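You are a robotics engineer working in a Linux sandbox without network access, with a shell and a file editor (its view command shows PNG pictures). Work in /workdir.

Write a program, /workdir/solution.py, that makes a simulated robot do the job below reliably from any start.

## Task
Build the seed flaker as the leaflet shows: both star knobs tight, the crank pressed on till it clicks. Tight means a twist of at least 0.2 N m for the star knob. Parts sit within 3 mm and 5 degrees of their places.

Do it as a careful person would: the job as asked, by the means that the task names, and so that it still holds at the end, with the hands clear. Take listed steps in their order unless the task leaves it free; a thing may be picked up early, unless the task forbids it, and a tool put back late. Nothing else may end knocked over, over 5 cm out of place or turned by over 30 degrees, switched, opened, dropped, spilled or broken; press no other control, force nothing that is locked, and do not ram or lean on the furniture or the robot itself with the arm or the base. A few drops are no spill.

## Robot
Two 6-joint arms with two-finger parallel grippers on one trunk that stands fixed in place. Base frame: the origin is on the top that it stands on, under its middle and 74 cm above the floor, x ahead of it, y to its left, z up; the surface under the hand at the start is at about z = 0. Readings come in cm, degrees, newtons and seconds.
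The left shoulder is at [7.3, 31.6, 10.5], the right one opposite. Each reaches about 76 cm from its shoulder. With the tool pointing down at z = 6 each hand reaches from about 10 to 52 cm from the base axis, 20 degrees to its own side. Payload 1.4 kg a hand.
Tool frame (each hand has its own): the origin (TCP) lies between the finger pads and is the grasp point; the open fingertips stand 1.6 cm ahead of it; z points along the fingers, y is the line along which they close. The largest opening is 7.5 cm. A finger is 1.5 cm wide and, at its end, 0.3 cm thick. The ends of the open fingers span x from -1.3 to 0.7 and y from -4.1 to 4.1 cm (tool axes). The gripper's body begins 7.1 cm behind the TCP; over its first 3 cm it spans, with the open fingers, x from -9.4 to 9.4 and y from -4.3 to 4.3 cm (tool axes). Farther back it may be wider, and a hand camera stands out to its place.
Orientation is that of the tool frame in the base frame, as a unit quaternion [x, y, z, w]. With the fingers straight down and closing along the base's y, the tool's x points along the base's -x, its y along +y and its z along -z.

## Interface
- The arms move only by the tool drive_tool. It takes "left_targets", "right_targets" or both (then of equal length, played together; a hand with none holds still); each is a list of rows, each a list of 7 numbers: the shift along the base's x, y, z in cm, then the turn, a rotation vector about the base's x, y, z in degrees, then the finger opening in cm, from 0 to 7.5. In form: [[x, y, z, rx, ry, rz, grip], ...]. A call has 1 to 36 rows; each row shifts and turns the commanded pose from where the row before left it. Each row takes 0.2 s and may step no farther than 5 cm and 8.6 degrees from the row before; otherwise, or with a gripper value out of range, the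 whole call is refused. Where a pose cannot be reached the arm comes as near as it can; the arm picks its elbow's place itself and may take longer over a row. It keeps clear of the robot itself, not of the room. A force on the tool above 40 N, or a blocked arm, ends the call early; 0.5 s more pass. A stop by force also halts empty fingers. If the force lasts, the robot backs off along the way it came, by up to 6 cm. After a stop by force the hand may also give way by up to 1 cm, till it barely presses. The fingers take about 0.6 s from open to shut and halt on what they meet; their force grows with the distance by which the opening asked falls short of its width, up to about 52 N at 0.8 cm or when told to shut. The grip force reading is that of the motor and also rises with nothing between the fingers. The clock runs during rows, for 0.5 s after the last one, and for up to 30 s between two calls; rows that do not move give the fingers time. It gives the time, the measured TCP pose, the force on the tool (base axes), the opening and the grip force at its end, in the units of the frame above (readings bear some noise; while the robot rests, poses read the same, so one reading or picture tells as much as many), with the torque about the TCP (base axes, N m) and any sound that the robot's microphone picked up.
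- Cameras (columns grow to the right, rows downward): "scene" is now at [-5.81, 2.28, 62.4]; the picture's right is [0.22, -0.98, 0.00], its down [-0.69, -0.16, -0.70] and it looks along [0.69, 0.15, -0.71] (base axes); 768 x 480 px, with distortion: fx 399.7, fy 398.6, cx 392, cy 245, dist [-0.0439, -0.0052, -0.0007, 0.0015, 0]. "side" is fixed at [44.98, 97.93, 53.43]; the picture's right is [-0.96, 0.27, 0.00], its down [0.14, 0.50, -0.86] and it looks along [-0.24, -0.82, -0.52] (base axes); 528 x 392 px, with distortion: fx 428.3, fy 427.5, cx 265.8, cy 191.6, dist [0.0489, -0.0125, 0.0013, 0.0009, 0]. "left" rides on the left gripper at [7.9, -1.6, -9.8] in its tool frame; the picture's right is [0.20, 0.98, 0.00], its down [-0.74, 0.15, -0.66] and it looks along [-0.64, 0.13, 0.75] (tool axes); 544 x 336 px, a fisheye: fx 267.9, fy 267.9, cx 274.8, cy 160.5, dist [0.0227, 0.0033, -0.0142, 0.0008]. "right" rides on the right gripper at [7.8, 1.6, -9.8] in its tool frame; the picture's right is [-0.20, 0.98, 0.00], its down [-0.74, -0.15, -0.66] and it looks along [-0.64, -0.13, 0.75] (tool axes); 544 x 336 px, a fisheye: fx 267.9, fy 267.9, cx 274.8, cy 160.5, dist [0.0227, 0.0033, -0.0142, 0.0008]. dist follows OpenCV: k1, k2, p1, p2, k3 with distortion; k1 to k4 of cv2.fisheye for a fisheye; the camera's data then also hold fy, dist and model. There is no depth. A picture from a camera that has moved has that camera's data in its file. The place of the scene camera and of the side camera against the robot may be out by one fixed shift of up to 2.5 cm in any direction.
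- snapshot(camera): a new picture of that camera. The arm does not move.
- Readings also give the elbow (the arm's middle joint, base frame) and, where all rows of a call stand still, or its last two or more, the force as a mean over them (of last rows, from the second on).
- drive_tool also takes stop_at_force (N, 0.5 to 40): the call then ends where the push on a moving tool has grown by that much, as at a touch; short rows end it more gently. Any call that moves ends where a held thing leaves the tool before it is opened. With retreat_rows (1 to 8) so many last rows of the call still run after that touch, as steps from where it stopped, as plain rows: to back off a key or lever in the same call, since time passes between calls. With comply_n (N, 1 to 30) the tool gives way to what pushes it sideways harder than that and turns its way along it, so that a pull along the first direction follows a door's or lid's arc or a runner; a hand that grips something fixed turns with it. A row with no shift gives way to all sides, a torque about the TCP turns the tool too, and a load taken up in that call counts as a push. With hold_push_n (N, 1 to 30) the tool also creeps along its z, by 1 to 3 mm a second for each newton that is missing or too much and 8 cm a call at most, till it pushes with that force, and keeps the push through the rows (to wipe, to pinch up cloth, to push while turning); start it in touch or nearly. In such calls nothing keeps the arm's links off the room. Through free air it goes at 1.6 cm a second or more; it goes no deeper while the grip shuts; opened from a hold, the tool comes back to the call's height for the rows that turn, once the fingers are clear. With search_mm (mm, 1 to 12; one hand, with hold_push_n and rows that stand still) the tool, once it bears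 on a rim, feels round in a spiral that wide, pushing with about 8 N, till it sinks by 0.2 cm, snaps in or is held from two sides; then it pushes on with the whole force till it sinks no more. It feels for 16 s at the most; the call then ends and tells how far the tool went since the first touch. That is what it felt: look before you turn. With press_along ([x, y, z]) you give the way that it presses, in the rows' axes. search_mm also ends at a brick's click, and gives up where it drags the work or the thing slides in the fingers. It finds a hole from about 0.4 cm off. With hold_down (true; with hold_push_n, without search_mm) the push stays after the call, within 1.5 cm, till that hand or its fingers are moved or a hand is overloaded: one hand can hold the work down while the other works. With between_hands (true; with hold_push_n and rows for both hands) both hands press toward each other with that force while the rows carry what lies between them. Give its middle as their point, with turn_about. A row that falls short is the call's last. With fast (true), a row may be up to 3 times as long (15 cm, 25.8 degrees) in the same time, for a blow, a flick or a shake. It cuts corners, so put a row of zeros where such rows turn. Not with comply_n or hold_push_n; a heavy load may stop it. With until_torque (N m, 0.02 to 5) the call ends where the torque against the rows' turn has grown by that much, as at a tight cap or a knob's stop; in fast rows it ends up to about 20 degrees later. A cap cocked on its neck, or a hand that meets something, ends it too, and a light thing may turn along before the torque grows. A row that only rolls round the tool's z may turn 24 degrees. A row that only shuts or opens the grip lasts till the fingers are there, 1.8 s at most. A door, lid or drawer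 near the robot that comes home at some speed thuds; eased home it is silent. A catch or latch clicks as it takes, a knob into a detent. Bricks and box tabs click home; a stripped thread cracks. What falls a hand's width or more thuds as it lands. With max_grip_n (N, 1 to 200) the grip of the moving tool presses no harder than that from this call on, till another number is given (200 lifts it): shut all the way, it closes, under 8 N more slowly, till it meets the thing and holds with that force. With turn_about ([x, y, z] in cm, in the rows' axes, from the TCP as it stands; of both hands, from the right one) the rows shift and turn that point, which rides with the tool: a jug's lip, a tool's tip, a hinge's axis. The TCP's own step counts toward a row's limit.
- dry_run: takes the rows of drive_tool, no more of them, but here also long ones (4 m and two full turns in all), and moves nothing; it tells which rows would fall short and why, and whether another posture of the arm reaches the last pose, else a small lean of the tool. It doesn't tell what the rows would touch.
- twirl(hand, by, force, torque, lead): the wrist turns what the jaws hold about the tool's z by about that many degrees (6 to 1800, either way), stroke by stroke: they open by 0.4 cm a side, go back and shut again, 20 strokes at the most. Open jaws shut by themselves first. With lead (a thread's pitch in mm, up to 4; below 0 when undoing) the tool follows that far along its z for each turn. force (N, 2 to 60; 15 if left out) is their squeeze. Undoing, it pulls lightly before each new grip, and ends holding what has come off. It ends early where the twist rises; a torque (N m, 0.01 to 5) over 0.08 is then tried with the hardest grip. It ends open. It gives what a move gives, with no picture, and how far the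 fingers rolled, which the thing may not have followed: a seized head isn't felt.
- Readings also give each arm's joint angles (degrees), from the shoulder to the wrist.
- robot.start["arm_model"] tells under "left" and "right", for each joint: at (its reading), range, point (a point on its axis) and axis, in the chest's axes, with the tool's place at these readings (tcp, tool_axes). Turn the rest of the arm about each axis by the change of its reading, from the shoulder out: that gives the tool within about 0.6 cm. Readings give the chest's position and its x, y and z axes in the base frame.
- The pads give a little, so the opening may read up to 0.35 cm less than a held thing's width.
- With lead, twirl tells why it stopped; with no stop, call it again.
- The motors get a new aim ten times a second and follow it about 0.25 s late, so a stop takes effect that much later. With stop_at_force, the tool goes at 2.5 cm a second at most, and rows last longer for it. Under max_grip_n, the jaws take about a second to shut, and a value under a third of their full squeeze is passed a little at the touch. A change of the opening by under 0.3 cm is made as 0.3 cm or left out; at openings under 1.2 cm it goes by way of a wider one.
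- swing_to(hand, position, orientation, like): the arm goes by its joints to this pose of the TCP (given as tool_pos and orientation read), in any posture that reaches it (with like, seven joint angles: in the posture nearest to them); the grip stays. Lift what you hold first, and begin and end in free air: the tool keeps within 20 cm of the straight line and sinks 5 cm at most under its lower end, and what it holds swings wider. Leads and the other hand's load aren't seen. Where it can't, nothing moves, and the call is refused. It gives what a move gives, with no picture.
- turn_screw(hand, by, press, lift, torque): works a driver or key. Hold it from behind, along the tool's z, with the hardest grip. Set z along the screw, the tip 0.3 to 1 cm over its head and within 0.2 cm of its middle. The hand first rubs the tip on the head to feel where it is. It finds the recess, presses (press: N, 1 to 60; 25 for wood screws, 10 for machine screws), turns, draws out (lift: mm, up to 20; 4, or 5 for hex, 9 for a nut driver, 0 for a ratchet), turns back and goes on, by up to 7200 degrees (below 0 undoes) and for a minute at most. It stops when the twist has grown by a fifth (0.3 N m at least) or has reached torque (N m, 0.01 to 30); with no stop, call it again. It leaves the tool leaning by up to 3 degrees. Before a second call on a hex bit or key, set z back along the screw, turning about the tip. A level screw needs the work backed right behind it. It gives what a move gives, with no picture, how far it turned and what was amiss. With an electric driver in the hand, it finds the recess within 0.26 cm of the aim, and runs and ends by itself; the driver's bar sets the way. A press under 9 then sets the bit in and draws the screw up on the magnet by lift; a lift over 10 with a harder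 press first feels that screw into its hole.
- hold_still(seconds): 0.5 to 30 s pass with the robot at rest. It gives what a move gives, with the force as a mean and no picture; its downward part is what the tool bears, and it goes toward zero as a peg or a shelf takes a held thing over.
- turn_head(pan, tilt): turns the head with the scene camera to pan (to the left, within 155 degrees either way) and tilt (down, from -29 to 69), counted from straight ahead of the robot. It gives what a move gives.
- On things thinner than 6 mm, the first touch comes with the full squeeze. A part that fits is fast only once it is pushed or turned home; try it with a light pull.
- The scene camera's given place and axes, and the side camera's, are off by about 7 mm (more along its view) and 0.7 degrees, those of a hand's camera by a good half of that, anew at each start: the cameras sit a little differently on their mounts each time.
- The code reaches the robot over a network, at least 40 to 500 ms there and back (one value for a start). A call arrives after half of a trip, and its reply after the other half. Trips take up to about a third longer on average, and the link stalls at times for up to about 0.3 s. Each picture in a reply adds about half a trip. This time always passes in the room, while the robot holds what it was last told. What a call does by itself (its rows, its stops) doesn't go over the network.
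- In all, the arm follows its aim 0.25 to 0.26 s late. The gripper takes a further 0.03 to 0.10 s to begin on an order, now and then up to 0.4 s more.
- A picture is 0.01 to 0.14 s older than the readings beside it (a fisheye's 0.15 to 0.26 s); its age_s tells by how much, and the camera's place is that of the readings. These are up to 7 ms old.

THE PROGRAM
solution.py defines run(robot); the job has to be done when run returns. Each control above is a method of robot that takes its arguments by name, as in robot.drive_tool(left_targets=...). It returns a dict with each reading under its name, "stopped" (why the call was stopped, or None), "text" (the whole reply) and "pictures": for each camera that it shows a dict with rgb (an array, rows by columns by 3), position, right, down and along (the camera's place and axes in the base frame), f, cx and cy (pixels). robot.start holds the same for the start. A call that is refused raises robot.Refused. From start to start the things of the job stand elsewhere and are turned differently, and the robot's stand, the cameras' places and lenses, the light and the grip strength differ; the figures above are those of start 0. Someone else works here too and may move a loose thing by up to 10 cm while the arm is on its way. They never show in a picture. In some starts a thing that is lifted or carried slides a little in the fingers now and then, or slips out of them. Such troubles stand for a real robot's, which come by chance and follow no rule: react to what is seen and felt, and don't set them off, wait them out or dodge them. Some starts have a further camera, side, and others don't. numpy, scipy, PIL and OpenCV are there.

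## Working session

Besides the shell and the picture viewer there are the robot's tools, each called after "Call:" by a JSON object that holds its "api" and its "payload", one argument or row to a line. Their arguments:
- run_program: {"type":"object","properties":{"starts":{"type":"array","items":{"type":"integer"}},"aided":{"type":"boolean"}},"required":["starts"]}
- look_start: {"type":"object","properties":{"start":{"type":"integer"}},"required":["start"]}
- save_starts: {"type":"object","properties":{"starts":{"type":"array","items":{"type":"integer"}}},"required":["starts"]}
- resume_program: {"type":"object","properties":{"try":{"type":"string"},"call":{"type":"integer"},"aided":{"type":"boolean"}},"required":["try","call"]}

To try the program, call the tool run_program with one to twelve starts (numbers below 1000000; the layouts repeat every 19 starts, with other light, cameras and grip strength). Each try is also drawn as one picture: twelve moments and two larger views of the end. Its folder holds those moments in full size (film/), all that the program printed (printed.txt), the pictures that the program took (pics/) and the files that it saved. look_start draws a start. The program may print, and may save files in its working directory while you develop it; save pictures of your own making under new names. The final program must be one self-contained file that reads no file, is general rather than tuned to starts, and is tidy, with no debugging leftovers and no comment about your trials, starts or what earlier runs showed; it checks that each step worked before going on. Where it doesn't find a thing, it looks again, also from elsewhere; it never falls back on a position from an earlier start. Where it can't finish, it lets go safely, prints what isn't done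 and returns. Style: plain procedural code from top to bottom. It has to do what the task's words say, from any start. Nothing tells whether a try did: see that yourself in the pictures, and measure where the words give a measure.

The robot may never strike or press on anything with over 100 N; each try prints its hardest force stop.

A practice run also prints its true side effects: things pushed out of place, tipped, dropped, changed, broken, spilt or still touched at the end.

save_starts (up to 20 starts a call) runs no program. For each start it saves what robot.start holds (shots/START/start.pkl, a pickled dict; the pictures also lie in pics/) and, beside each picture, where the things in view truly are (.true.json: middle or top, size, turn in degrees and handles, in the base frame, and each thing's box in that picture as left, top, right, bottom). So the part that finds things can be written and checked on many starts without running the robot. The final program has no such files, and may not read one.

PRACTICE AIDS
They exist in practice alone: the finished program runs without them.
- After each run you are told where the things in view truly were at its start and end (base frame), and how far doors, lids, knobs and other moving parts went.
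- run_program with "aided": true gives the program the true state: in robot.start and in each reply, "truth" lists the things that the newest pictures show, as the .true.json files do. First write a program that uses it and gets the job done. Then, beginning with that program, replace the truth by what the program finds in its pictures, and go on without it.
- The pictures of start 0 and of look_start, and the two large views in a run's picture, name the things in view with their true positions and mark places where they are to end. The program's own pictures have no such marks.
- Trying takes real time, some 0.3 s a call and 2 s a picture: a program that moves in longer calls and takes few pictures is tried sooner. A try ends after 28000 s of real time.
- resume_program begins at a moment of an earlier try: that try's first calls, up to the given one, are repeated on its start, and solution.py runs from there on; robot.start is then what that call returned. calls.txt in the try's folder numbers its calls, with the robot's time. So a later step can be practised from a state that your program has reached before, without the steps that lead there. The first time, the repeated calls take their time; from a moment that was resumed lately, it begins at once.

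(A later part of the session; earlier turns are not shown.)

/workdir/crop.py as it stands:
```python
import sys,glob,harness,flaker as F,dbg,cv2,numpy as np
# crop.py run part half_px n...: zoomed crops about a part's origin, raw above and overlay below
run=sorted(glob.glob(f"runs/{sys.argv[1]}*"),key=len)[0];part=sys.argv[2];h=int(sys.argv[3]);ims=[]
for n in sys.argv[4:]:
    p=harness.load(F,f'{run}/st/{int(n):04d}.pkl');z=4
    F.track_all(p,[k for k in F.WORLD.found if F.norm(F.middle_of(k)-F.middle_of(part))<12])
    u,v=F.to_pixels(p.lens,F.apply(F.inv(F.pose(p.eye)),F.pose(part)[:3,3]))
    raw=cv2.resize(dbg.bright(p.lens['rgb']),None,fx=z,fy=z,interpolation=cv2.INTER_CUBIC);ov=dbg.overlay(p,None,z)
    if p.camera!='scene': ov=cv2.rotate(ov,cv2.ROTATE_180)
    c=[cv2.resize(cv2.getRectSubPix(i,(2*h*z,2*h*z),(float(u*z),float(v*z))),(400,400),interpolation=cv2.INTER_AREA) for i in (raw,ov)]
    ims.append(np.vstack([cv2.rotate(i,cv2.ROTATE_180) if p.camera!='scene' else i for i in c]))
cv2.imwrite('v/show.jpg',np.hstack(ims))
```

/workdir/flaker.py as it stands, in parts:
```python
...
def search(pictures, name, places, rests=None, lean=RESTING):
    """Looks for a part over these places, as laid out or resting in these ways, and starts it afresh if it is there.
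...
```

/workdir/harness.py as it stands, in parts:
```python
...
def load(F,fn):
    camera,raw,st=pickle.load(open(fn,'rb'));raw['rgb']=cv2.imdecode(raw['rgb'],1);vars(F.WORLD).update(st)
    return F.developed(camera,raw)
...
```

```bash
cd /workdir && cat src/70_places.py | head -120; ls runs | tail -20; df -h /workdir | tail -1
```

```text
# ----------------------------------------------------------------------------- grasps and places

def pinches(point, azimuth, width, spare, tilts, best=20, cost=0):
    """Grasps from above whose pads meet at point; spare is how much wider the fingers open for them."""
    return [SimpleNamespace(T=tool_at(point, azimuth + turn, tilt) @ at(z=-1), width=width, spare=spare,
                            cost=cost + abs(tilt - best) / 10, final=True) for turn, tilt in product((0, 180), tilts)]


def altered(grasp, **changes):
    return SimpleNamespace(**{**vars(grasp), **changes})


def all_round(grasps, turns):
    return [altered(grasp, T=at(yaw=turn) @ grasp.T) for grasp, turn in product(grasps, turns)]


CLOCK = range(0, 360, 30)
STROKE, THREAD, TIGHT = 110, 0.1, 0.34
GRASPS = {"foot": pinches((0, 0, 2.05), 90, 6.48, 1.0, (10, 20), 10),
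          "side": [grasp for y in (0, -3, 3) for grasp in pinches((0, y, 9.6), 90, 1.4, 2.2, (0, 10, 20, 30), 10, 2 * abs(y))],
          "long": pinches((0, 0, 0.2), 0, 3.18, 1.6, (10, 20, 30)),
          "short": pinches((0, 0, 0.2), 0, 3.18, 1.6, (10, 20, 30)),
          "block": pinches((0, 0, 2.35), 90, 2.06, 1.6, (0, 10, 20, 30), 10),
          "panel": [grasp for x in (0, -1.2, 1.2) for grasp in pinches((x, 0, 4.7), 0, 0.4, 2.2, (10, 20, 30, 40), 20, 5 * abs(x))],
          "top": all_round(pinches((3.3, 0, 0.7), 90, 3.8, 1.2, (10, 20, 30))
                           + pinches((0, 3.1, 0.7), 0, 3.4, 1.2, (10, 20, 30)), (0, 180)),
          "knob": all_round(pinches((0, 0, 1.0), 0, 2.55, 2.0, (10, 16), 10), CLOCK[:6]),
          "crank": pinches((1.8, 2.8, 0.3), 90, 0.49, 1.6, (0, 15, 30))
          + pinches((1.8, 2.8, -0.3), 90, 0.49, 1.6, (150, 165, 180), 160),
          "drawer": [grasp for x in (-1.6, 1.6) for grasp in pinches((x, -0.1, 2.9), 0, 1.0, 2.0, (0, 15, 30), 10)],
          "hopper": all_round(pinches((0, 3.4, 6.3), 0, 0.3, 2.2, (10, 20, 30, 40)), CLOCK),
          "lid": all_round(pinches((0, 0, 2.4), 0, 2.02, 2.2, (10, 20, 30, 40)), CLOCK[:6])}


CLASPS = {"side": [((0, s * 3.5, 9.3), ALONG_Y, 2.59, 0.6) for s in (-1, 1)] + [((0, s * 3.6, 3), ALONG_X, 1.4, 2) for s in (-1, 1)],
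          "block": [((0, 0, 0.45), ALONG_X, 1.38, 1.8), ((0, 0, 0.45), ALONG_Y, 0.98, 1.8), ((0, 0, 2.25), ALONG_X, 2.06, 1.6),
                    ((0, 0, 2.25), ALONG_Y, 1.57, 1.6), ((0, 0, 1.5), at(), 3, 1.6)],
          "panel": [((x, y, 3), at(), 6, 1.4) for x, y in product((-2.7, 2.7), (-0.4, -0.22, 0.22, 0.4))],
          "knob": [((0, 0, 0.85), at(yaw=turn) @ ALONG_X, 2.55, 2) for turn in CLOCK[:6]],
          "crank": [((1.8, 4.0, 0), at(), 1.8, 1.8)] + [(point, axis, 2.1, 1.8) for point, axis
                                                        in product(((4.0, 5.47, 0), (0.7, 0, 0)), (at(), ALONG_Y))],
          "drawer": [((0, 5, 1.7), ALONG_X, 6.4, 1.1), ((0, -1.7, 2.02), at(), 1.25, 1.8)]
          + [((s * 2.5, 5, 1.69), at(), 3.37, 1.8) for s in (-1, 1)],
          "hopper": [((0, 0, 1.7), at(yaw=turn) @ ALONG_X, 4.05, 1.8) for turn in CLOCK[:6]],
          "lid": [((0, 0, -0.1), at(yaw=turn) @ ALONG_X, 6.05, 1.4) for turn in CLOCK[:6]]}


@cache
def rescues(kind):
    """Grasps for a part that has fallen over, from all round the lines in CLASPS: (point, z along it, width, spare)."""
    grasps = [SimpleNamespace(T=at(*point) @ axis @ turned(z=angle) @ turned(x=flip) @ at(z=-1), width=width, spare=spare, cost=0, final=False)
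              for (point, axis, width, spare), angle, flip in product(CLASPS.get(kind, []), range(0, 360, 10), (90, -90))]
    return [grasp for grasp in grasps
            if all(gap(*body, SHAPES[kind], at()) > 0.18 for body in gripper_bodies(grasp.T, grasp.width + 0.7))]


def pushes(name):
    """Poses of shut fingers that push a part along its way in: on the drawer's knob, else on the part's top."""
    top, grasps = shape_of(name)["points"][:, 2].max(), GRASPS[kind_of(name)]
    poses = [at(z=top - apply(grasp.T, 1.55 * UP)[2]) @ grasp.T for grasp in grasps]
    if name == "drawer":
        poses = [at(0, -2.5, 1.3) @ turned(x=back) @ tool_at((0, 0, 0), azimuth, tilt) @ at(z=-1.55)
                 for back, azimuth, tilt in product((20, 30), (0, 180), (-22, -12, 15))]
    return [altered(grasps[0], T=T, width=0, spare=0, cost=0) for T in poses]


def place(seats, holders, feelers, entry, slack=0.04, hover=0.25, way=UP, spare=1.0, short=0.0, bite=0.3):
    """Where a part belongs.

    seats: its equally good poses in the foot's frame. holders: the parts that take it.
    feelers: its points that have to go in first, and slack: how far aside they may be.
    It comes in against way, goes in from entry on, waits hover before that and is let go short of its seat,
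    by opening the fingers by spare.
    """
    return SimpleNamespace(seats=seats, holders=holders, feelers=np.array(feelers, float), entry=entry, slack=slack,
                           hover=hover, way=np.array(way, float), spare=spare, short=short, bite=bite)


def turns_of(seat, turns=(0, 180)):
    return [seat @ at(yaw=turn) for turn in turns]


def places_of_parts():
    sides, axle, middle = ["side 1", "side 2"], [(-SIDE_X, 0, 0), (SIDE_X, 0, 0)], [(0, 0, 0)]
    rear = [seat for lean in (0, 15) for seat in turns_of(at(0, NOTCH_Y, AXLE_HEIGHT) @ turned(x=lean))]
    front = [at(0, -NOTCH_Y, AXLE_HEIGHT) @ turned(x=lean) for lean in (25, 32)]
    places = {"short roller": place(rear, sides, axle, 3.92, 0.07, 1.4),
              "long roller": place(front, sides, axle, 3.92, 0.07, 1.4, spare=0.45, short=0.75),
              "top": place(turns_of(at(z=SIDE_TOP)), sides, axle, STUD_TIP - SIDE_TOP, 0.06, spare=0.8),
              "crank": place([at(6.5, -NOTCH_Y, AXLE_HEIGHT) @ turned(x=-turn) for turn in CLOCK],
                             ["long roller"], middle, 1.5, way=(1, 0, 0), spare=0.6),
              "drawer": place([at(0, -4.8, FOOT_TOP)], sides, corners((-3.2, 3.2), [9.58], [0]), 9.58, 0.07, 0.4,
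                              (0, -1, 0), 0.8, 4.4),
              "hopper": place(turns_of(at(z=PLATE_TOP - 0.8), CLOCK), ["top"], middle, 0.8, 0.08),
              "lid": place(turns_of(at(z=PLATE_TOP + 5.51), CLOCK), ["hopper"], middle, 0.69, 0.08)}
    for i, s in ((1, -1), (2, 1)):
        side = f"side {i}"
        places[side] = place([at(s * SIDE_X, 0, SLOT_FLOOR, 90 + 90 * s)], ["foot"],
                             corners((-0.7, 0.7), (-4.8, 4.8), [0]), FOOT_TOP - SLOT_FLOOR)
        places[f"panel {i}"] = place(turns_of(at(0, -s * GROOVE_Y, 6.5)), sides, corners((-3.7, 3.7), [0], [0]), 6.0)
        places[f"knob {i}"] = place(turns_of(at(s * SIDE_X, 0, PLATE_TOP), CLOCK), [side], middle, STUD_TIP - PLATE_TOP, bite=-0.3)
        for j, y in ((i, NOTCH_Y), (i + 2, -NOTCH_Y)):
            places[f"block {j}"] = place(turns_of(at(s * SIDE_X, y, SIDE_TOP - 3)), [side],
                                         corners((-0.7, 0.7), (-0.5, 0.5), [0]), 3.0, spare=0.8)
    return places


PLACES = places_of_parts()


def seat_pose(name, seat):
    """Where that seat truly is, by the poses of the parts that make it up."""
    holders, points = PLACES[name].holders, apply(seat, PLACES[name].feelers)
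    nearest = [min(holders, key=lambda holder: norm(WORLD.seats[holder][:3, 3] - point)) for point in points]
    mates = np.array([apply(relative(holder, "foot") @ inv(WORLD.seats[holder]), point)
                      for holder, point in zip(nearest, points)])
    arms = (points - points.mean(0)) * (1, 1, 0)
    yaw = np.cross(arms, mates - points)[:, 2].sum() / ((arms ** 2).sum() + 1e-6) / RAD
    return pose("foot") @ at(*mates.mean(0), yaw) @ frame(-points.mean(0)) @ seat

038_start11
038_start12
038_start13
038_start15
038_start16
039_start19
039_start20
039_start21
039_start22
039_start23
039_start24
040_start24
041_start25
041_start26
041_start27
041_start28
041_start29
041_start30
041_start31
041_start32
/dev/vda        252G   16G   67G  19% /
```

```bash
cd /workdir && grep -n "entered hopper\|line hopper\|hopper wide\|hopper  q\|top  q\|top wide" runs/041_start28/log.txt | head -90 | cut -c1-150
```

```text
12:4     hopper  q0.82 c0.97 s1 a22 
13:4     top  q0.78 c0.84 s1 a26 
25:10     top  q0.92 c0.90 s14 a25 
34:13     top  q0.97 c0.81 s1 a30 
41:15     top  q0.91 c0.84 s1 a35 
48:18     hopper  q0.74 c0.92 s2 a23 
59:21     hopper  q0.79 c0.74 s5 a22 
70:24     hopper  q0.89 c0.60 s1 a10 
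926:300     top  q0.95 c0.98 s1 a56 
930:302     top  q0.95 c0.98 s1 a56 
939:307     top  q0.91 c0.98 s1 a52 
946:308     top  q0.85 c0.74 s3 a26 
954:311     top  q0.93 c0.98 s0 a52 
961:312     top  q0.80 c0.98 s2 a33 
973:317     top  q0.84 c0.98 s1 a51 
978:318     top  q0.82 c0.98 s1 a38 
1019:340     top  q0.84 c0.96 s1 a47 
1026:343     top  q0.85 c0.96 s0 a48 
1049:354     top  q0.74 c0.97 s19 a48 
1059:359     top  q0.81 c0.97 s6 a43 
1084:376     top  q0.82 c0.97 s9 a43 
1124:402     top  q0.86 c0.97 s4 a41 
1174:433     top  q0.85 c0.97 s2 a42 
1220:462     top  q0.87 c0.97 s5 a41 
1243:475     top  q0.90 c0.97 s2 a43 
1292:500     top  q0.84 c0.97 s3 a39 
1303:502     top  q0.82 c0.56 s3 a25 
1307:504     top  q0.81 c0.97 s1 a40 
1317:505     top  q0.83 c0.59 s1 a22 
1331:513     top  q0.79 c0.97 s3 a38 
1342:518     top  q0.79 c0.97 s3 a38 
1368:535     top  q0.82 c0.97 s4 a36 
1399:556     top  q0.84 c0.97 s2 a33 
1430:577     top  q0.86 c0.97 s4 a36 
1561:648     top  q0.97 c0.95 s0 a26 
1566:649     top  q0.87 c0.56 s0 a22 
1595:660     top  q0.76 c0.73 s1 a20 
1615:665     top  q0.75 c0.64 s1 a20 
1667:686     top  q0.73 c0.80 s1 a21 
1712:707     top  q0.85 c0.96 s1 a18 
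1722:709     top  q0.86 c0.96 s0 a18 
1743:716     top  q0.85 c0.95 s2 a16 
1760:721     top  q0.91 c0.97 s0 a11 
1770:725     top  q0.90 c0.95 s1 a21 
1782:728     hopper  q0.81 c0.64 s7 a25 
1794:735     hopper  q0.82 c0.96 s2 a29 
1806:743     hopper  q0.76 c0.88 s3 a34 
1815:748     top  q0.91 c0.72 s4 a16 
1816:748     hopper  q0.80 c0.98 s4 a33 
1820:750     top  q0.83 c0.97 s2 a29 
1823:750     hopper  q0.84 c0.98 s2 a34 
1829:753     top  q0.83 c0.92 s2 a17 
1830:753     hopper  q0.76 c0.98 s4 a33 
1834:754     top  q0.78 c0.47 s3 a22 
1836:754     hopper  q0.89 c0.96 s5 a30 
1838:754 line hopper 0.30 [0.38 1.28 0.  ] [1.28 1.1  0.26] [1. 1. 1. 1. 1. 1.]
1840:755 line hopper 0.24 [-0.66 -0.49  0.  ] [0.66 0.5  0.39] [False  True  True  True False False]
1842:756 entered hopper 0.02 [-0.19  0.3   0.  ] [0.23 0.25 0.21 1.48 1.36 6.99]
1845:757     top  q0.85 c0.46 s1 a22 
1847:757     hopper  q0.86 c0.91 s1 a30 
1853:760     top  q0.86 c0.97 s2 a25 
1856:760     hopper  q0.71 c0.92 s4 a36 
1857:760     hopper wide q0.72 c0.92 s2 a36 
1861:762     top  q0.84 c0.92 s3 a17 
1862:762     hopper  q0.78 c0.98 s6 a33 
1865:763     top  q0.87 c0.90 s0 a24 
1868:763     hopper  q0.73 c0.92 s1 a35 
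1870:763 line hopper 0.36 [-1.23  0.54  0.  ] [1.23 0.   1.24] [1. 1. 1. 1. 1. 1.]
1872:764 line hopper 0.19 [ 0.98 -0.66  0.  ] [0.98 0.14 1.05] [ True False False False  True  True]
1874:765 line hopper -0.02 [-0.55  0.34  0.  ] [0.55 0.09 0.51] [ True False False False  True  True]
1876:766 entered hopper 0.02 [-0.62  0.25  0.  ] [0.26 0.27 0.25 1.8  1.59 8.66]
1878:767     top  q0.86 c0.86 s0 a22 
1881:767     hopper  q0.63 c0.92 s1 a32 
1882:767     hopper wide q0.63 c0.92 s1 a32 
1888:770     top  q0.81 c0.89 s1 a28 
1890:770     hopper  q0.83 c0.96 s1 a31 
1894:772     top  q0.85 c0.92 s1 a17 
1895:772     hopper  q0.76 c0.98 s3 a34 
1898:773     top  q0.81 c0.92 s0 a25 
1900:773     hopper  q0.84 c0.92 s3 a33 
1902:773 line hopper 0.15 [-1.81  0.59  0.  ] [1.81 0.24 1.67] [1. 1. 1. 1. 1. 1.]
1904:774 line hopper 0.14 [0.46 0.2  0.  ] [0.46 0.2  0.32] [ True False False False  True  True]
1906:775 entered hopper 0.00 [2.49 0.62 0.  ] [ 0.26  0.26  0.23  1.72  1.64 10.  ]
1909:776     top  q0.83 c0.97 s0 a25 
1911:776     hopper  q0.88 c0.96 s1 a33 
1918:779     top  q0.78 c0.89 s0 a30 
1920:779     hopper  q0.84 c0.97 s0 a28 
1924:781     top  q0.88 c0.84 s1 a17 
1925:781     hopper  q0.77 c0.98 s2 a34 
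1929:782     top  q0.75 c0.96 s1 a26 
```

```bash
cd /workdir && grep "entered hopper\|TROUBLE\|home hopper\|seated hopper" runs/041_start28/log.txt runs/041_start26/log.txt -h | cut -c1-150; python3 crop.py 041_start28 hopper 60 753 754 757 763 767 773; grep -n "hopper\|\"top\"" src/20_shapes.py
```

```text
756 entered hopper 0.02 [-0.19  0.3   0.  ] [0.23 0.25 0.21 1.48 1.36 6.99]
766 entered hopper 0.02 [-0.62  0.25  0.  ] [0.26 0.27 0.25 1.8  1.59 8.66]
775 entered hopper 0.00 [2.49 0.62 0.  ] [ 0.26  0.26  0.23  1.72  1.64 10.  ]
784 entered hopper 0.01 [-1.31  1.03  0.  ] [ 0.24  0.22  0.2   1.73  1.92 11.19]
793 entered hopper 0.01 [0.84 1.79 0.  ] [ 0.23  0.24  0.22  1.77  1.57 12.26]
802 entered hopper 0.09 [0.52 0.49 0.  ] [ 0.24  0.26  0.23  1.88  1.6  13.25]
810 entered hopper 0.00 [ 2.49 -0.    0.  ] [ 0.22  0.2   0.18  1.61  1.87 14.25]
819 entered hopper -0.02 [-2.1   0.58  0.  ] [ 0.23  0.26  0.21  2.03  1.77 15.02]
821 TROUBLE the hopper doesn't go in
834 entered hopper -0.04 [0.13 0.81 0.  ] [ 0.23  0.23  0.21  1.52  1.37 19.48]
844 entered hopper 0.03 [-0.01  0.27  0.  ] [ 0.26  0.27  0.23  1.75  1.61 20.12]
852 entered hopper 0.69 [1.12 0.27 0.  ] [ 0.23  0.26  0.22  1.84  1.49 20.73]
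853 home hopper 0.05 [0.84 0.38 0.  ]
857 seated hopper [np.True_, np.True_] [-0.01 -0.04 -0.04  0.08  0.04  0.  ] [0.03 0.   0.06 0.08 0.04 0.  ]
711 entered hopper -0.09 [0.09 0.44 0.  ] [0.4  0.74 0.4  3.01 2.56 8.9 ]
721 entered hopper 0.08 [-0.4   0.91  0.  ] [0.3  0.3  0.28 1.95 1.87 8.87]
731 entered hopper 0.07 [0.94 0.84 0.  ] [ 0.27  0.26  0.24  1.72  2.03 10.03]
740 entered hopper 0.09 [-0.62  0.81  0.  ] [ 0.27  0.25  0.24  1.79  1.83 11.2 ]
751 entered hopper 0.06 [0.4  0.86 0.  ] [ 0.29  0.3   0.27  1.98  1.92 12.27]
760 entered hopper 0.13 [ 0.63 -0.21  0.  ] [ 0.31  0.34  0.29  1.98  1.79 13.24]
769 entered hopper 0.08 [2.47 0.56 0.  ] [ 0.25  0.24  0.22  1.75  1.96 14.15]
779 entered hopper 0.09 [-1.82 -0.13  0.  ] [ 0.31  0.31  0.28  1.69  1.72 15.  ]
781 TROUBLE the hopper doesn't go in
794 entered hopper 0.05 [0.1 0.7 0. ] [ 0.22  0.25  0.21  1.54  1.36 19.51]
803 entered hopper 0.07 [-0.1  0.9  0. ] [ 0.25  0.27  0.23  1.78  1.72 20.17]
812 entered hopper 0.04 [1.39 0.82 0.  ] [ 0.27  0.25  0.24  1.68  1.8  20.79]
822 entered hopper 0.62 [-0.42  0.04  0.  ] [ 0.3   0.3   0.27  1.72  1.7  21.38]
823 home hopper 0.01 [ 0.37 -0.55  0.  ]
827 seated hopper [np.True_, np.True_] [ 0.03 -0.01  0.01 -0.03  0.39 -0.  ] [ 0.08 -0.1   0.08 -0.03  0.39 -0.  ]
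219:def hopper_shape():
257:          "block": block_shape(), "panel": panel_shape(), "top": top_shape(), "knob": knob_shape(),
258:          "crank": crank_shape(), "drawer": drawer_shape(), "hopper": hopper_shape(), "lid": lid_shape()}
262:PARTS = ("foot", "knob 1", "knob 2", "hopper", "side 1", "side 2", "top", "drawer", "lid", "block 1", "block 2",
```

View /workdir/v/show.jpg

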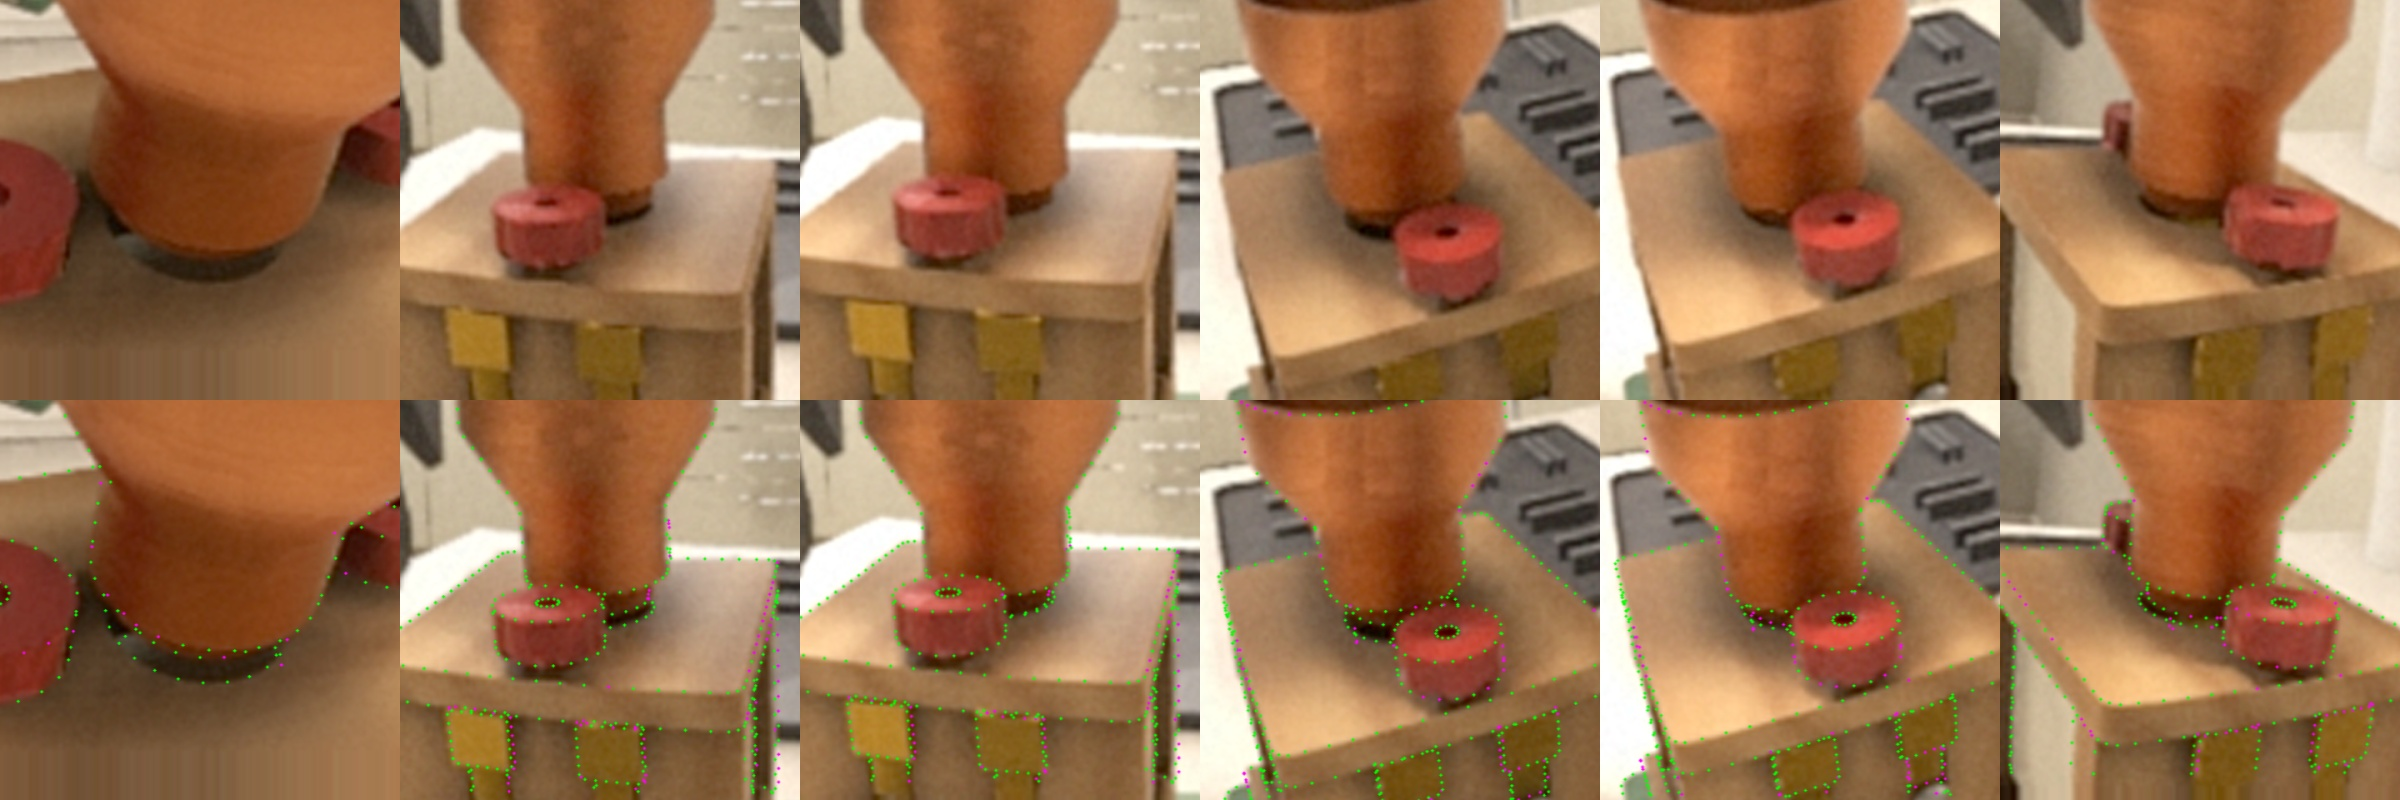

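```bash
cd /workdir && sed -n 205,255p src/20_shapes.py; grep -n "def top_shape" -A12 src/20_shapes.py; for r in runs/039* runs/041*; do echo $r $(grep -h " entered " $r/log.txt | awk '{print $3}' | uniq -c | awk '{printf "%s:%s ", $2,$1}'); done; grep -h "entered hopper" runs/03[89]*/log.txt runs/041*/log.txt | cut -c1-50
```

```text
    a, length, h, wall = 3.2, 9.58, 3.37, 0.34
    add_box(shape, (-4, 4), (-0.6, 0), (0, 3.6), "wood")
    for x, front, rear, z in ((a, 0, length, 0), (a, 0, length, h), (a - wall, 0.4, length - wall, h)):
        add_path(shape, [(-x, front, z), (-x, rear, z), (x, rear, z), (x, front, z)], False, 0.5)
    for s in (-1, 1):
        shape["edges"].append(line((s * a, length, 0), (s * a, length, h)))
        add_solid(shape, corners((s * (a - wall), s * a), (0, length), (0, h)), "wood")
    for ys in ((0, 0.4), (length - wall, length)):
        add_solid(shape, corners((-a, a), ys, (0, h)), "wood")
    add_solid(shape, corners((-a, a), (0, length), (0, wall)), "wood")
    add_lathe(shape, at(z=2.02) @ ALONG_Y, [(-2.2, 0.6), (-0.6, 0.66)], [0], None)
    return finished(shape, 360, [(-7, 90), (-7, -90), (-179, 0), (-90, 0)])


def hopper_shape():
    shape = new_shape()
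    add_lathe(shape, at(), [(0, 1.43), (0.8, 1.52)], [0], "copper")
    add_lathe(shape, at(), [(0.8, 2.01), (2.88, 2.04), (5.16, 3.56), (7, 3.55)], [0, 3], "copper")
    return finished(shape, 0, [(180, 0), (70.6, 0)])


def lid_shape():
    shape = new_shape()
    add_lathe(shape, at(), [(0, 2.98), (0.69, 3.1)], [0], None)
    add_lathe(shape, at(), [(0.69, 3.7), (1.2, 3.7)], [0, 1], "wood")
    add_lathe(shape, at(), [(1.2, 0.92), (3.42, 1.03)], [1], "wood")
    return finished(shape, 0, [(140, 0), (180, 0)])


def finger_shape(s):
    """One finger of a shut gripper in the tool's frame; s tells on which side of y it is."""
    shape = new_shape()
    tip, far_tip, far_root, root, nail, knee, shoulder = np.array([
        (0.56, -0.03, 1.55), (-0.64, -0.04, 1.33), (-4.87, 0.21, -3.32), (0.66, 0.33, -5.22),
        (0.63, 0.28, 1.57), (0.63, 0.76, -1.12), (0.66, 2.03, -4.22)]) * (1, s, 1)
    add_path(shape, [root, tip, far_tip, far_root], False, 0.25)
    add_path(shape, [nail, knee, shoulder], False, 0.2)
    add_solid(shape, [tip, far_tip, far_root, root, nail, knee], None)
    add_solid(shape, [knee, shoulder, far_root, root], None)
    add_solid(shape, np.vstack([corners((-6.6, 1.1), (s * 0.2, s * 2.9), (-7.1, -6.0)),
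                                [shoulder, far_root]]), None)
    return finished(shape)


def palm_shape():
    shape = new_shape()
    add_solid(shape, corners((-9.4, 2.0), (-4.5, 4.5), (-13.5, -7.1)), None)
    add_solid(shape, corners((1.0, 10.0), (-4.0, 4.0), (-13.5, -7.1)), None)
    return finished(shape)


173:def top_shape():
174-    shape = new_shape()
175-    add_rounded_rims(shape, 5.2, 4.8, 0.45, (0, 1))
176-    shape["edges"] += [ring(at(z=1), 1.65), ring(at(-SIDE_X, 0, 1), 0.355), ring(at(SIDE_X, 0, 1), 0.355)]
177-    for s in (-1, 1):
178-        add_solid(shape, corners((s * 1.65, s * 5.15), (-4.65, 4.65), (0, 1)), "wood")
179-        add_solid(shape, corners((-5.05, 5.05), (s * 1.65, s * 4.75), (0, 1)), "wood")
180-    return finished(shape, 180, rack=1)
181-
182-
183-def knob_shape():
184-    shape = new_shape()
185-    add_lathe(shape, at(), [(0, 0.68), (0.5, 0.68)], [], None)
runs/039_start19 side:2 short:1 long:1 block:4 panel:2 top:1 knob:2 crank:1 drawer:1 hopper:4
runs/039_start20 side:2 short:1 long:1 block:4 panel:2 top:1 knob:2 crank:3 drawer:2 hopper:1 lid:1
runs/039_start21 side:2 short:1 long:1 block:4 panel:2 top:1 knob:2 crank:4 drawer:4 hopper:1 lid:1
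runs/039_start22 side:2 short:2 long:1 block:5 panel:2 top:1 knob:2 crank:1 drawer:1 hopper:1 lid:1
runs/039_start23 side:4 short:1 long:1 block:5 panel:2 top:1 knob:2 crank:2 drawer:1
runs/039_start24 side:2 short:1 long:1 block:4 panel:4 top:1 knob:2 crank:1 drawer:1 hopper:1
runs/041_start25 side:2 short:1 long:1 block:4 panel:2 top:1 knob:2 crank:3 drawer:1 hopper:4 lid:1
runs/041_start26 side:2 short:1 long:1 block:4 panel:2 top:1 knob:2 crank:1 drawer:1 hopper:12 lid:1
runs/041_start27 side:2 short:1 long:1 block:4 panel:2 top:1 knob:2 crank:1 drawer:4 hopper:1 lid:1
runs/041_start28 side:2 short:1 long:1 block:4 panel:2 top:1 knob:2 crank:1 drawer:1 hopper:11 lid:1
runs/041_start29 side:3 short:1 long:1 block:4 panel:2 top:1 knob:2 crank:3 drawer:2 hopper:1 lid:1
runs/041_start30 side:2 short:1 long:1 block:4 panel:2 top:1 knob:2 crank:1 drawer:1 hopper:2 lid:1
runs/041_start31 side:2 short:1 long:1 block:4 panel:2 top:1 knob:2 crank:1 drawer:1 hopper:1 lid:1
runs/041_start32 side:2 short:1 long:1 block:4 panel:2 top:1 knob:2 crank:16 drawer:2 hopper:48
872 entered hopper 0.73 [0.34 0.11 0.  ] [0.25 0.2
1665 entered hopper 0.72 [-0.16 -0.28  0.  ] [0.3 
764 entered hopper 0.07 [-1.09 -0.05  0.  ] [0.25 
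780 entered hopper -0.56 [-1.47  0.57  0.  ] [0.44
795 entered hopper -0.10 [-2.04  2.26  0.  ] [ 0.4
809 entered hopper -1.16 [-3.21  1.92  0.  ] [ 0.3
714 entered hopper 0.79 [-0.14 -0.59  0.  ] [0.29 
729 entered hopper 0.78 [-0.14 -0.05  0.  ] [0.3  
864 entered hopper 0.55 [ 0.4  -0.44  0.  ] [0.29 
786 entered hopper 0.69 [ 0.57 -0.71  0.  ] [0.24 
734 entered hopper 0.06 [1.44 2.3  0.  ] [0.25 0.2
742 entered hopper 0.05 [1.2  2.04 0.  ] [0.22 0.2
752 entered hopper 0.05 [4.18 0.79 0.  ] [ 0.3   0
761 entered hopper 0.52 [-0.88  0.09  0.  ] [ 0.26
711 entered hopper -0.09 [0.09 0.44 0.  ] [0.4  0.
721 entered hopper 0.08 [-0.4   0.91  0.  ] [0.3  
731 entered hopper 0.07 [0.94 0.84 0.  ] [ 0.27  0
740 entered hopper 0.09 [-0.62  0.81  0.  ] [ 0.27
751 entered hopper 0.06 [0.4  0.86 0.  ] [ 0.29  0
760 entered hopper 0.13 [ 0.63 -0.21  0.  ] [ 0.31
769 entered hopper 0.08 [2.47 0.56 0.  ] [ 0.25  0
779 entered hopper 0.09 [-1.82 -0.13  0.  ] [ 0.31
794 entered hopper 0.05 [0.1 0.7 0. ] [ 0.22  0.25
803 entered hopper 0.07 [-0.1  0.9  0. ] [ 0.25  0
812 entered hopper 0.04 [1.39 0.82 0.  ] [ 0.27  0
822 entered hopper 0.62 [-0.42  0.04  0.  ] [ 0.3 
811 entered hopper 0.61 [-0.42  0.48  0.  ] [0.26 
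756 entered hopper 0.02 [-0.19  0.3   0.  ] [0.23 
766 entered hopper 0.02 [-0.62  0.25  0.  ] [0.26 
775 entered hopper 0.00 [2.49 0.62 0.  ] [ 0.26  0
784 entered hopper 0.01 [-1.31  1.03  0.  ] [ 0.24
793 entered hopper 0.01 [0.84 1.79 0.  ] [ 0.23  0
802 entered hopper 0.09 [0.52 0.49 0.  ] [ 0.24  0
810 entered hopper 0.00 [ 2.49 -0.    0.  ] [ 0.22
819 entered hopper -0.02 [-2.1   0.58  0.  ] [ 0.2
834 entered hopper -0.04 [0.13 0.81 0.  ] [ 0.23  
844 entered hopper 0.03 [-0.01  0.27  0.  ] [ 0.26
852 entered hopper 0.69 [1.12 0.27 0.  ] [ 0.23  0
810 entered hopper 0.72 [-0.4   0.44  0.  ] [0.3  
704 entered hopper 0.08 [0.15 0.87 0.  ] [0.19 0.2
712 entered hopper 0.58 [0.33 0.39 0.  ] [0.28 0.2
683 entered hopper 0.82 [0.84 0.2  0.  ] [ 0.26  0
933 entered hopper -0.17 [2.8  4.46 0.  ] [0.35 0.
949 entered hopper -0.42 [3.57 4.24 0.  ] [0.32 0.
965 entered hopper -0.42 [3.44 4.42 0.  ] [ 0.36  
981 entered hopper -0.24 [1.74 3.4  0.  ] [ 0.38  
997 entered hopper -0.29 [3.83 5.25 0.  ] [ 0.33  
1013 entered hopper -0.34 [3.05 2.55 0.  ] [ 0.38 
1029 entered hopper -0.27 [4.87 3.56 0.  ] [ 0.36 
1045 entered hopper -0.28 [0.45 3.74 0.  ] [ 0.36 
1067 entered hopper -0.45 [3.36 3.99 0.  ] [ 0.34 
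1083 entered hopper -0.12 [3.57 3.77 0.  ] [ 0.36 
1099 entered hopper -0.31 [4.46 4.   0.  ] [ 0.38 
1115 entered hopper -0.31 [2.89 4.03 0.  ] [ 0.34 
1131 entered hopper -0.22 [3.36 5.19 0.  ] [ 0.36 
1147 entered hopper -0.36 [2.85 2.8  0.  ] [ 0.35 
1163 entered hopper -0.29 [6.53 4.44 0.  ] [ 0.4  
1179 entered hopper -0.10 [2.32 3.66 0.  ] [ 0.37 
1202 entered hopper -0.29 [5.82 5.96 0.  ] [ 0.33 
1218 entered hopper -0.09 [5.68 4.49 0.  ] [ 0.34 
1228 entered hopper -1.12 [8.97 5.85 0.  ] [ 0.3  
1244 entered hopper -0.10 [5.13 3.84 0.  ] [ 1.02 
1260 entered hopper -0.13 [6.88 6.06 0.  ] [ 0.39 
1276 entered hopper -0.03 [5.84 3.03 0.  ] [ 0.42 
1284 entered hopper -1.50 [16.06  6.21  0.  ] [ 0.
1300 entered hopper -0.21 [6.13 6.54 0.  ] [ 0.38 
1322 entered hopper -0.64 [9.55 5.99 0.  ] [ 0.4  
1338 entered hopper -0.63 [10.85  6.34  0.  ] [ 0.
1354 entered hopper -0.02 [8.41 5.57 0.  ] [ 0.38 
1370 entered hopper -0.62 [10.93  7.07  0.  ] [ 0.
1378 entered hopper -1.30 [15.89  7.19  0.  ] [ 0.
1394 entered hopper -0.72 [12.52  5.9   0.  ] [ 0.
1402 entered hopper -1.40 [16.73  7.01  0.  ] [ 0.
1418 entered hopper -0.05 [7.63 6.05 0.  ] [ 0.42 
1437 entered hopper 0.14 [0.   1.26 0.  ] [ 0.3   
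1446 entered hopper 0.00 [0.96 1.52 0.  ] [ 0.33  
1454 entered hopper 0.08 [0.54 1.22 0.  ] [ 0.32  
1462 entered hopper 0.05 [0.16 2.16 0.  ] [ 0.21  
1471 entered hopper 0.07 [-0.23  1.08  0.  ] [ 0.2
1480 entered hopper 0.10 [ 0.05 -0.95  0.  ] [ 0.2
1490 entered hopper 0.03 [2.63 0.25 0.  ] [ 0.29  
1499 entered hopper 0.02 [-1.15  1.44  0.  ] [ 0.3
1534 entered hopper 0.03 [2.3  1.85 0.  ] [0.21 0.
1542 entered hopper 0.01 [2.24 1.88 0.  ] [0.22 0.
1553 entered hopper 0.02 [1.35 1.06 0.  ] [ 0.3   
1561 entered hopper 0.08 [0.21 1.37 0.  ] [ 0.24  
1569 entered hopper 0.06 [0.58 1.6  0.  ] [ 0.23  
1578 entered hopper 0.03 [2.86 0.99 0.  ] [ 0.24  
1593 entered hopper 0.02 [5.14 2.16 0.  ] [ 0.36  
1609 entered hopper 0.04 [0.86 3.48 0.  ] [ 0.38  
```

```bash
cd /workdir && cat > ent.py <<'E'
import sys,re,glob
part=sys.argv[1]
for f in sorted(sum([glob.glob('runs/%s*/log.txt'%r) for r in sys.argv[2:]],[])):
    k=0;last=None;hand='?';n=0;out=[]
    for l in open(f):
        if 'TROUBLE' in l: k=0
        m=re.search(r"drive_tool \{'(\w)",l)
        if m: hand=m.group(1)
        if ' line '+part in l: last=re.search(r'\[(.*?)\]',l).group(1).split();n+=1
        if ' entered '+part in l:
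            w=l.split(part)[1];e=re.search(r'\[(.*?)\]',l).group(1).split()
            out.append('%s%d n%d (%s) %s (%s)'%(hand,k,n,' '.join('%.1f'%float(x) for x in last if float(x)),w.split()[0],' '.join('%.1f'%float(x) for x in e if float(x))));k+=1;n=0
    print(f[5:16],' | '.join(out[:13]))
E
python3 ent.py hopper 039 041; echo; python3 ent.py crank 039 041; echo; python3 ent.py drawer 039 041; cat src/87_crank.py
```

```text
039_start19 r0 n2 (-0.2 -0.4) 0.07 (-1.1 -0.1) | r1 n9 (-3.1 2.1) -0.56 (-1.5 0.6) | r2 n9 (-1.2 1.0) -0.10 (-2.0 2.3) | r3 n6 (-2.6 2.5) -1.16 (-3.2 1.9)
039_start20 l0 n1 (0.1 -0.7) 0.79 (-0.1 -0.6)
039_start21 r0 n3 (-0.3 -0.4) 0.78 (-0.1 -0.1)
039_start22 l0 n3 (0.2 -0.5) 0.55 (0.4 -0.4)
039_start23 
039_start24 r0 n2 (0.3 -0.5) 0.69 (0.6 -0.7)
041_start25 l0 n2 (-0.5 0.6) 0.06 (1.4 2.3) | l1 n1 (0.0 0.0) 0.05 (1.2 2.0) | l2 n3 (0.4 -0.8) 0.05 (4.2 0.8) | l3 n2 (0.3 -0.2) 0.52 (-0.9 0.1)
041_start26 l0 n2 (0.3 -0.7) -0.09 (0.1 0.4) | l1 n3 (-0.2 0.3) 0.08 (-0.4 0.9) | l2 n3 (-0.1 0.4) 0.07 (0.9 0.8) | l3 n2 (0.1 0.3) 0.09 (-0.6 0.8) | l4 n4 (-0.6 -0.4) 0.06 (0.4 0.9) | l5 n2 (-0.3 0.3) 0.13 (0.6 -0.2) | l6 n2 (-0.1 0.2) 0.08 (2.5 0.6) | l7 n3 (0.4 -0.0) 0.09 (-1.8 -0.1) | l0 n2 (-0.7 0.6) 0.05 (0.1 0.7) | l1 n2 (-0.8 0.5) 0.07 (-0.1 0.9) | l2 n2 (0.0 0.1) 0.04 (1.4 0.8) | l3 n3 (0.3 -0.1) 0.62 (-0.4 0.0)
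041_start27 l0 n1 (-0.1 -0.0) 0.61 (-0.4 0.5)
041_start28 l0 n2 (-0.7 -0.5) 0.02 (-0.2 0.3) | l1 n3 (-0.6 0.3) 0.02 (-0.6 0.2) | l2 n2 (0.5 0.2) 0.00 (2.5 0.6) | l3 n2 (-0.7 0.4) 0.01 (-1.3 1.0) | l4 n2 (0.7 0.5) 0.01 (0.8 1.8) | l5 n2 (0.0 -0.1) 0.09 (0.5 0.5) | l6 n1 (-0.3 -0.5) 0.00 (2.5) | l7 n2 (-0.1 -0.5) -0.02 (-2.1 0.6) | l0 n2 (-0.7 0.6) -0.04 (0.1 0.8) | l1 n3 (0.1 0.1) 0.03 (-0.0 0.3) | l2 n1 (0.0 -0.4) 0.69 (1.1 0.3)
041_start29 l0 n3 (-0.4 -0.6) 0.72 (-0.4 0.4)
041_start30 l0 n1 (-0.0 -0.2) 0.08 (0.1 0.9) | l1 n1 (-0.1 -0.1) 0.58 (0.3 0.4)
041_start31 l0 n1 (-0.6 0.0) 0.82 (0.8 0.2)
041_start32 l0 n9 (3.4 4.3) -0.17 (2.8 4.5) | l1 n9 (3.8 4.8) -0.42 (3.6 4.2) | l2 n9 (2.7 5.0) -0.42 (3.4 4.4) | l3 n9 (3.9 5.1) -0.24 (1.7 3.4) | l4 n9 (5.1 5.6) -0.29 (3.8 5.2) | l5 n9 (3.3 4.0) -0.34 (3.0 2.5) | l6 n9 (3.2 4.2) -0.27 (4.9 3.6) | l7 n9 (2.5 4.1) -0.28 (0.5 3.7) | l0 n9 (3.7 4.2) -0.45 (3.4 4.0) | l1 n9 (4.1 5.0) -0.12 (3.6 3.8) | l2 n9 (3.5 4.4) -0.31 (4.5 4.0) | l3 n9 (4.0 4.6) -0.31 (2.9 4.0) | l4 n9 (4.4 4.8) -0.22 (3.4 5.2)

039_start19 l0 n6 (0.5 0.3) 0.73 (-0.1 -0.2)
039_start20 l0 n2 (0.1 0.3) -0.05 (-0.8 0.0) | l1 n5 (0.5 0.4) -0.01 (-1.1 -0.0) | l2 n4 (0.4 -0.4) 0.65 (1.2 -0.2)
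039_start21 l0 n4 (0.2 -0.3) -0.10 (-1.1 1.3) | l1 n2 (-0.1 0.3) 0.11 (-1.5 0.1) | l2 n4 (0.4 0.3) -0.00 (-0.2 0.9) | l3 n3 (0.0 0.3) 0.60 (-1.0 0.6)
039_start22 l0 n3 (-0.1 -0.3) 0.63 (-0.0 -0.2)
039_start23 l0 n4 (0.3 -0.3) 0.17 (-0.6 -0.4) | l1 n6 (-0.1 0.5) 0.79 (0.5 -0.7)
039_start24 l0 n4 (0.1 0.2) 0.58 (0.5 0.3)
041_start25 l0 n2 (0.4 -0.0) 0.11 (0.6 0.5) | l1 n2 (0.1 -0.2) -0.04 (-0.4 0.7) | l2 n3 (0.0 0.1) 0.64 (1.4 0.4)
041_start26 l0 n2 (0.2 0.3) 0.69 (0.6 0.1)
041_start27 l0 n7 (0.4 -0.1) 0.64 (-0.2 -0.1)
041_start28 l0 n5 (-0.3 0.2) 0.34 (-0.2 0.1)
041_start29 l0 n3 (0.2 0.1) 0.06 (0.2 0.2) | l1 n4 (-0.1 -0.4) 0.03 (0.5 -0.1) | l2 n4 (0.0 0.4) 0.74 (1.1 -0.2)
041_start30 l0 n4 (-0.1 -0.0) 0.62 (0.2 0.3)
041_start31 l0 n7 (-0.5 -0.4) 0.78 (0.3 0.0)
041_start32 l0 n8 (-0.1 0.0) -0.10 (0.3 0.8) | l1 n9 (0.7 -0.6) -0.08 (0.2 1.8) | l2 n3 (0.4 -0.1) -0.06 (1.2 0.7) | l3 n9 (-0.8 -0.3) 0.04 (-2.0 0.5) | l4 n5 (-0.1 0.4) -0.06 (-0.0 2.1) | l5 n6 (0.5 -0.5) -0.04 (0.8 0.4) | l6 n3 (-0.4 0.1) -0.11 (2.9 0.8) | l7 n4 (-0.0 -0.3) 0.03 (-2.0 0.1) | l0 n4 (0.3 0.1) 0.02 (0.9 1.7) | l1 n4 (-0.0 0.1) 0.05 (0.6 0.8) | l2 n7 (0.5 -0.2) 0.14 (0.8 0.2) | l3 n6 (0.0 -0.5) 0.26 (-1.3 0.3) | l4 n6 (-0.5 0.5) 0.14 (0.6 1.7)

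039_start19 r0 n3 (-0.3 -0.1) 0.69 (-0.1 -1.2)
039_start20 l0 n1 (-5.5 -5.5) -1.84 (-5.5 -5.1) | l1 n2 (-0.6 0.2) 0.75 (-0.4 0.8)
039_start21 r0 n3 (0.1 -0.1) -0.08 (0.7 -0.7) | r1 n2 (-0.6 0.0) -0.09 (0.4 -1.6) | r2 n4 (0.7 -0.1) -0.02 (1.3 -1.4) | r3 n2 (-0.1 0.1) 0.60 (-0.3 -0.4)
039_start22 r0 n5 (-0.0 0.6) 0.69 (-1.1 0.3)
039_start23 l0 n3 (0.1 -0.1) 0.65 (0.3 -0.5)
039_start24 r0 n3 (0.3 0.5) 0.82 (-0.1 -0.4)
041_start25 l0 n2 (-0.5 -0.1) 0.69 (-0.0 -0.3)
041_start26 l0 n2 (-0.6 0.5) 0.68 (-0.9 0.3)
041_start27 l0 n1 (-5.2 -2.6) -1.58 (-5.1 -1.6) | l1 n3 (-4.8 -1.1) -1.54 (-5.5 -0.9) | l2 n1 (-4.5 -4.6) -1.58 (-3.4 -3.5) | l3 n2 (-0.1 -0.2) 0.69 (-1.7 -0.1)
041_start28 r0 n2 (-0.0 0.0) 0.72 (-0.1 -0.3)
041_start29 r0 n3 (0.2 -0.1) -0.07 (0.6 -1.4) | r1 n1 (-0.6 0.0) 0.66 (-2.1 1.2)
041_start30 r0 n2 (0.5 -0.4) 0.84 (-0.2 1.0)
041_start31 r0 n4 (-0.3 0.4) 0.37 (-0.3 -0.7)
041_start32 l0 n6 (-0.7 -0.3) -0.05 (-1.0 -1.4) | l1 n7 (-0.7 -0.4) 0.77 (-0.3 0.2)
def press(hand, name, seat, force):
    """Aims the soft arm so that the held part presses along its way in with that force."""
    arm = WORLD.arms[hand]
    T = outward(name, offsets(hand, name, seat, arm.q)[0] - 0.2 * np.sign(force)) @ seat_pose(name, seat)
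    held = relative(name, hand)
    must(play(hand, [reach(hand, T @ inv(held))] * 4, outward(name, -force)[:3, 3], held[:3, 3]), f"pressing on the {name}")
    log("push", force, "%.2f" % offsets(hand, name, seat, arm.q)[0], offsets(hand, name, seat, arm.q)[1])
    return any(sound in str(WORLD.reply.get("heard")) for sound in ("snap", "click"))


def press_on(hand, name, seat):
    """Slides the held crank on to its shaft and presses ever harder until it clicks."""
    for _ in range(3):
        enter(hand, name, seat)
        for force in (0, 1, 2, 3, 5, 8, 11, 13, 15, 17, 19, 21, 23, 25):
            clicked = press(hand, name, seat, force)
            if clicked or offsets(hand, name, seat, WORLD.arms[hand].q)[0] < -0.8 - 0.09 * force:
                break
        for force in (min(force, 8), 2, 0, -2, 0):
            press(hand, name, seat, force)
        loosen("foot", SLIDING * 0.3)
        for camera in HANDS:
            glance(camera, site_parts(name) - {name})
        if clicked and offsets(hand, name, seat, WORLD.arms[hand].q)[0] < 0.7:
            break
        must(shift(hand, outward(name, 3)[:3, 3], 0.5), f"drawing off the {name}")
    else:
        raise Trouble(f"the {name} doesn't click")
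    let_go(hand, "foot", PLACES[name].spare)


def note_swing(hand, name, seat):
    """The crank's weight turns the roller: looks where it has come to rest."""
    WORLD.robot.hold_still(seconds=3)
    picture, merits = take(hand), {}
    for turn in range(0, 360, 15):
        set_node(name, "foot", seat @ turned(x=turn), (0.1, 0.1, 0.1, 7, 1, 1))
        merits[turn] = evidence(picture, name)[0]
    log({k: round(v, 1) for k, v in merits.items()})
    WORLD.seats[name] = seat @ turned(x=max(merits, key=merits.get))
    set_node(name, "foot", WORLD.seats[name], (0.1, 0.1, 0.1, 7, 1, 1))


def slide_in(hand, name, seat):
    """Slides the held drawer in as far as the hand has room."""
    spot = PLACES[name]
    enter(hand, name, at(z=0.2) @ seat)
    goal = outward(name, spot.short) @ seat_pose(name, at(z=0.1) @ seat) @ inv(relative(name, hand))
    must(go_straight(hand, goal, 0.5), f"putting in the {name}")
    log("home", name, offsets(hand, name, seat, WORLD.arms[hand].q))
    let_go(hand, "foot", spot.spare)


def shut(hand, name, seat):
    log(glance(hand, site_parts(name)))
    push_home(name, seat)
    check_seat(hand, name, seat)
```

```bash
cd /workdir && cat > drift.py <<'E'
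import pickle,sys,numpy as np
np.set_printoptions(precision=1,suppress=True,linewidth=170)
rec=pickle.load(open('runs/%s/rec.pkl'%sys.argv[1],'rb'));h=sys.argv[2];a,b=int(sys.argv[3]),int(sys.argv[4])
for n,d,c in rec:
    if a<=n<=b and h in d and (len(sys.argv)<6 or c in sys.argv[5:]): print(n,c,d[h][2],d[h][1]-d[h][0],d[h][1].round())
E
python3 drift.py 041_start32 left 560 935 travel | head -70; grep -n "TROUBLE\|CHECK" runs/041_start32/log.txt | tail -22 | cut -c1-120
```

```text
604 travel crank [-0.2  1.3 -1.2  1.4 -1.5  1.6] [ 58.   8. 109.  45. 146.  68.]
710 travel crank [-0.9  0.4 -1.2  0.5 -0.4  0.2] [ 58.   8. 109.  44. 149.  67.]
830 travel None [ 92.9 -13.8   8.3   9.7  31.5  33.3] [-20.   1.  87.  75. 122.  34.]
831 travel None [ 2.  -1.7  2.8 -1.9  1.7  2.5] [-111.   13.   81.   63.   92.    3.]
847 travel drawer [-1.1  1.  -0.8 -0.2  0.4 -0.2] [ 65.  -5. 118.  69.  91.  -3.]
893 travel None [121.2 -14.8  11.7   1.8  11.3  -5.5] [ 10.  -0.  90.  67. 102.  -3.]
894 travel None [28.  -3.8  3.   0.3  3.8  0.8] [-84.  11.  82.  65.  94.   3.]
895 travel None [ 1.6 -1.2  1.2 -0.4  1.3  1.7] [-110.   13.   80.   65.   92.    4.]
2323:824 CHECK crank
2503:887 CHECK drawer
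2934:1047 TROUBLE the hopper doesn't go in
2935:1047 CHECK t1047
3310:1181 TROUBLE the hopper doesn't go in
3311:1181 CHECK t1181
3316:1183 TROUBLE the left arm finds no clear way
3317:1183 CHECK t1183
3677:1302 TROUBLE the hopper doesn't go in
3678:1302 CHECK t1302
4042:1420 TROUBLE the hopper doesn't go in
4043:1420 CHECK t1420
4048:1422 TROUBLE the left arm finds no clear way
4049:1422 CHECK t1422
4315:1501 TROUBLE the hopper doesn't go in
4316:1501 CHECK t1501
4323:1504 TROUBLE the left arm finds no clear way
4324:1504 CHECK t1504
4651:1611 TROUBLE the hopper doesn't go in
4652:1611 TROUBLE the left arm finds no clear way
4653:1611 CHECK t1611
4675:1624 CHECK clear_away
```

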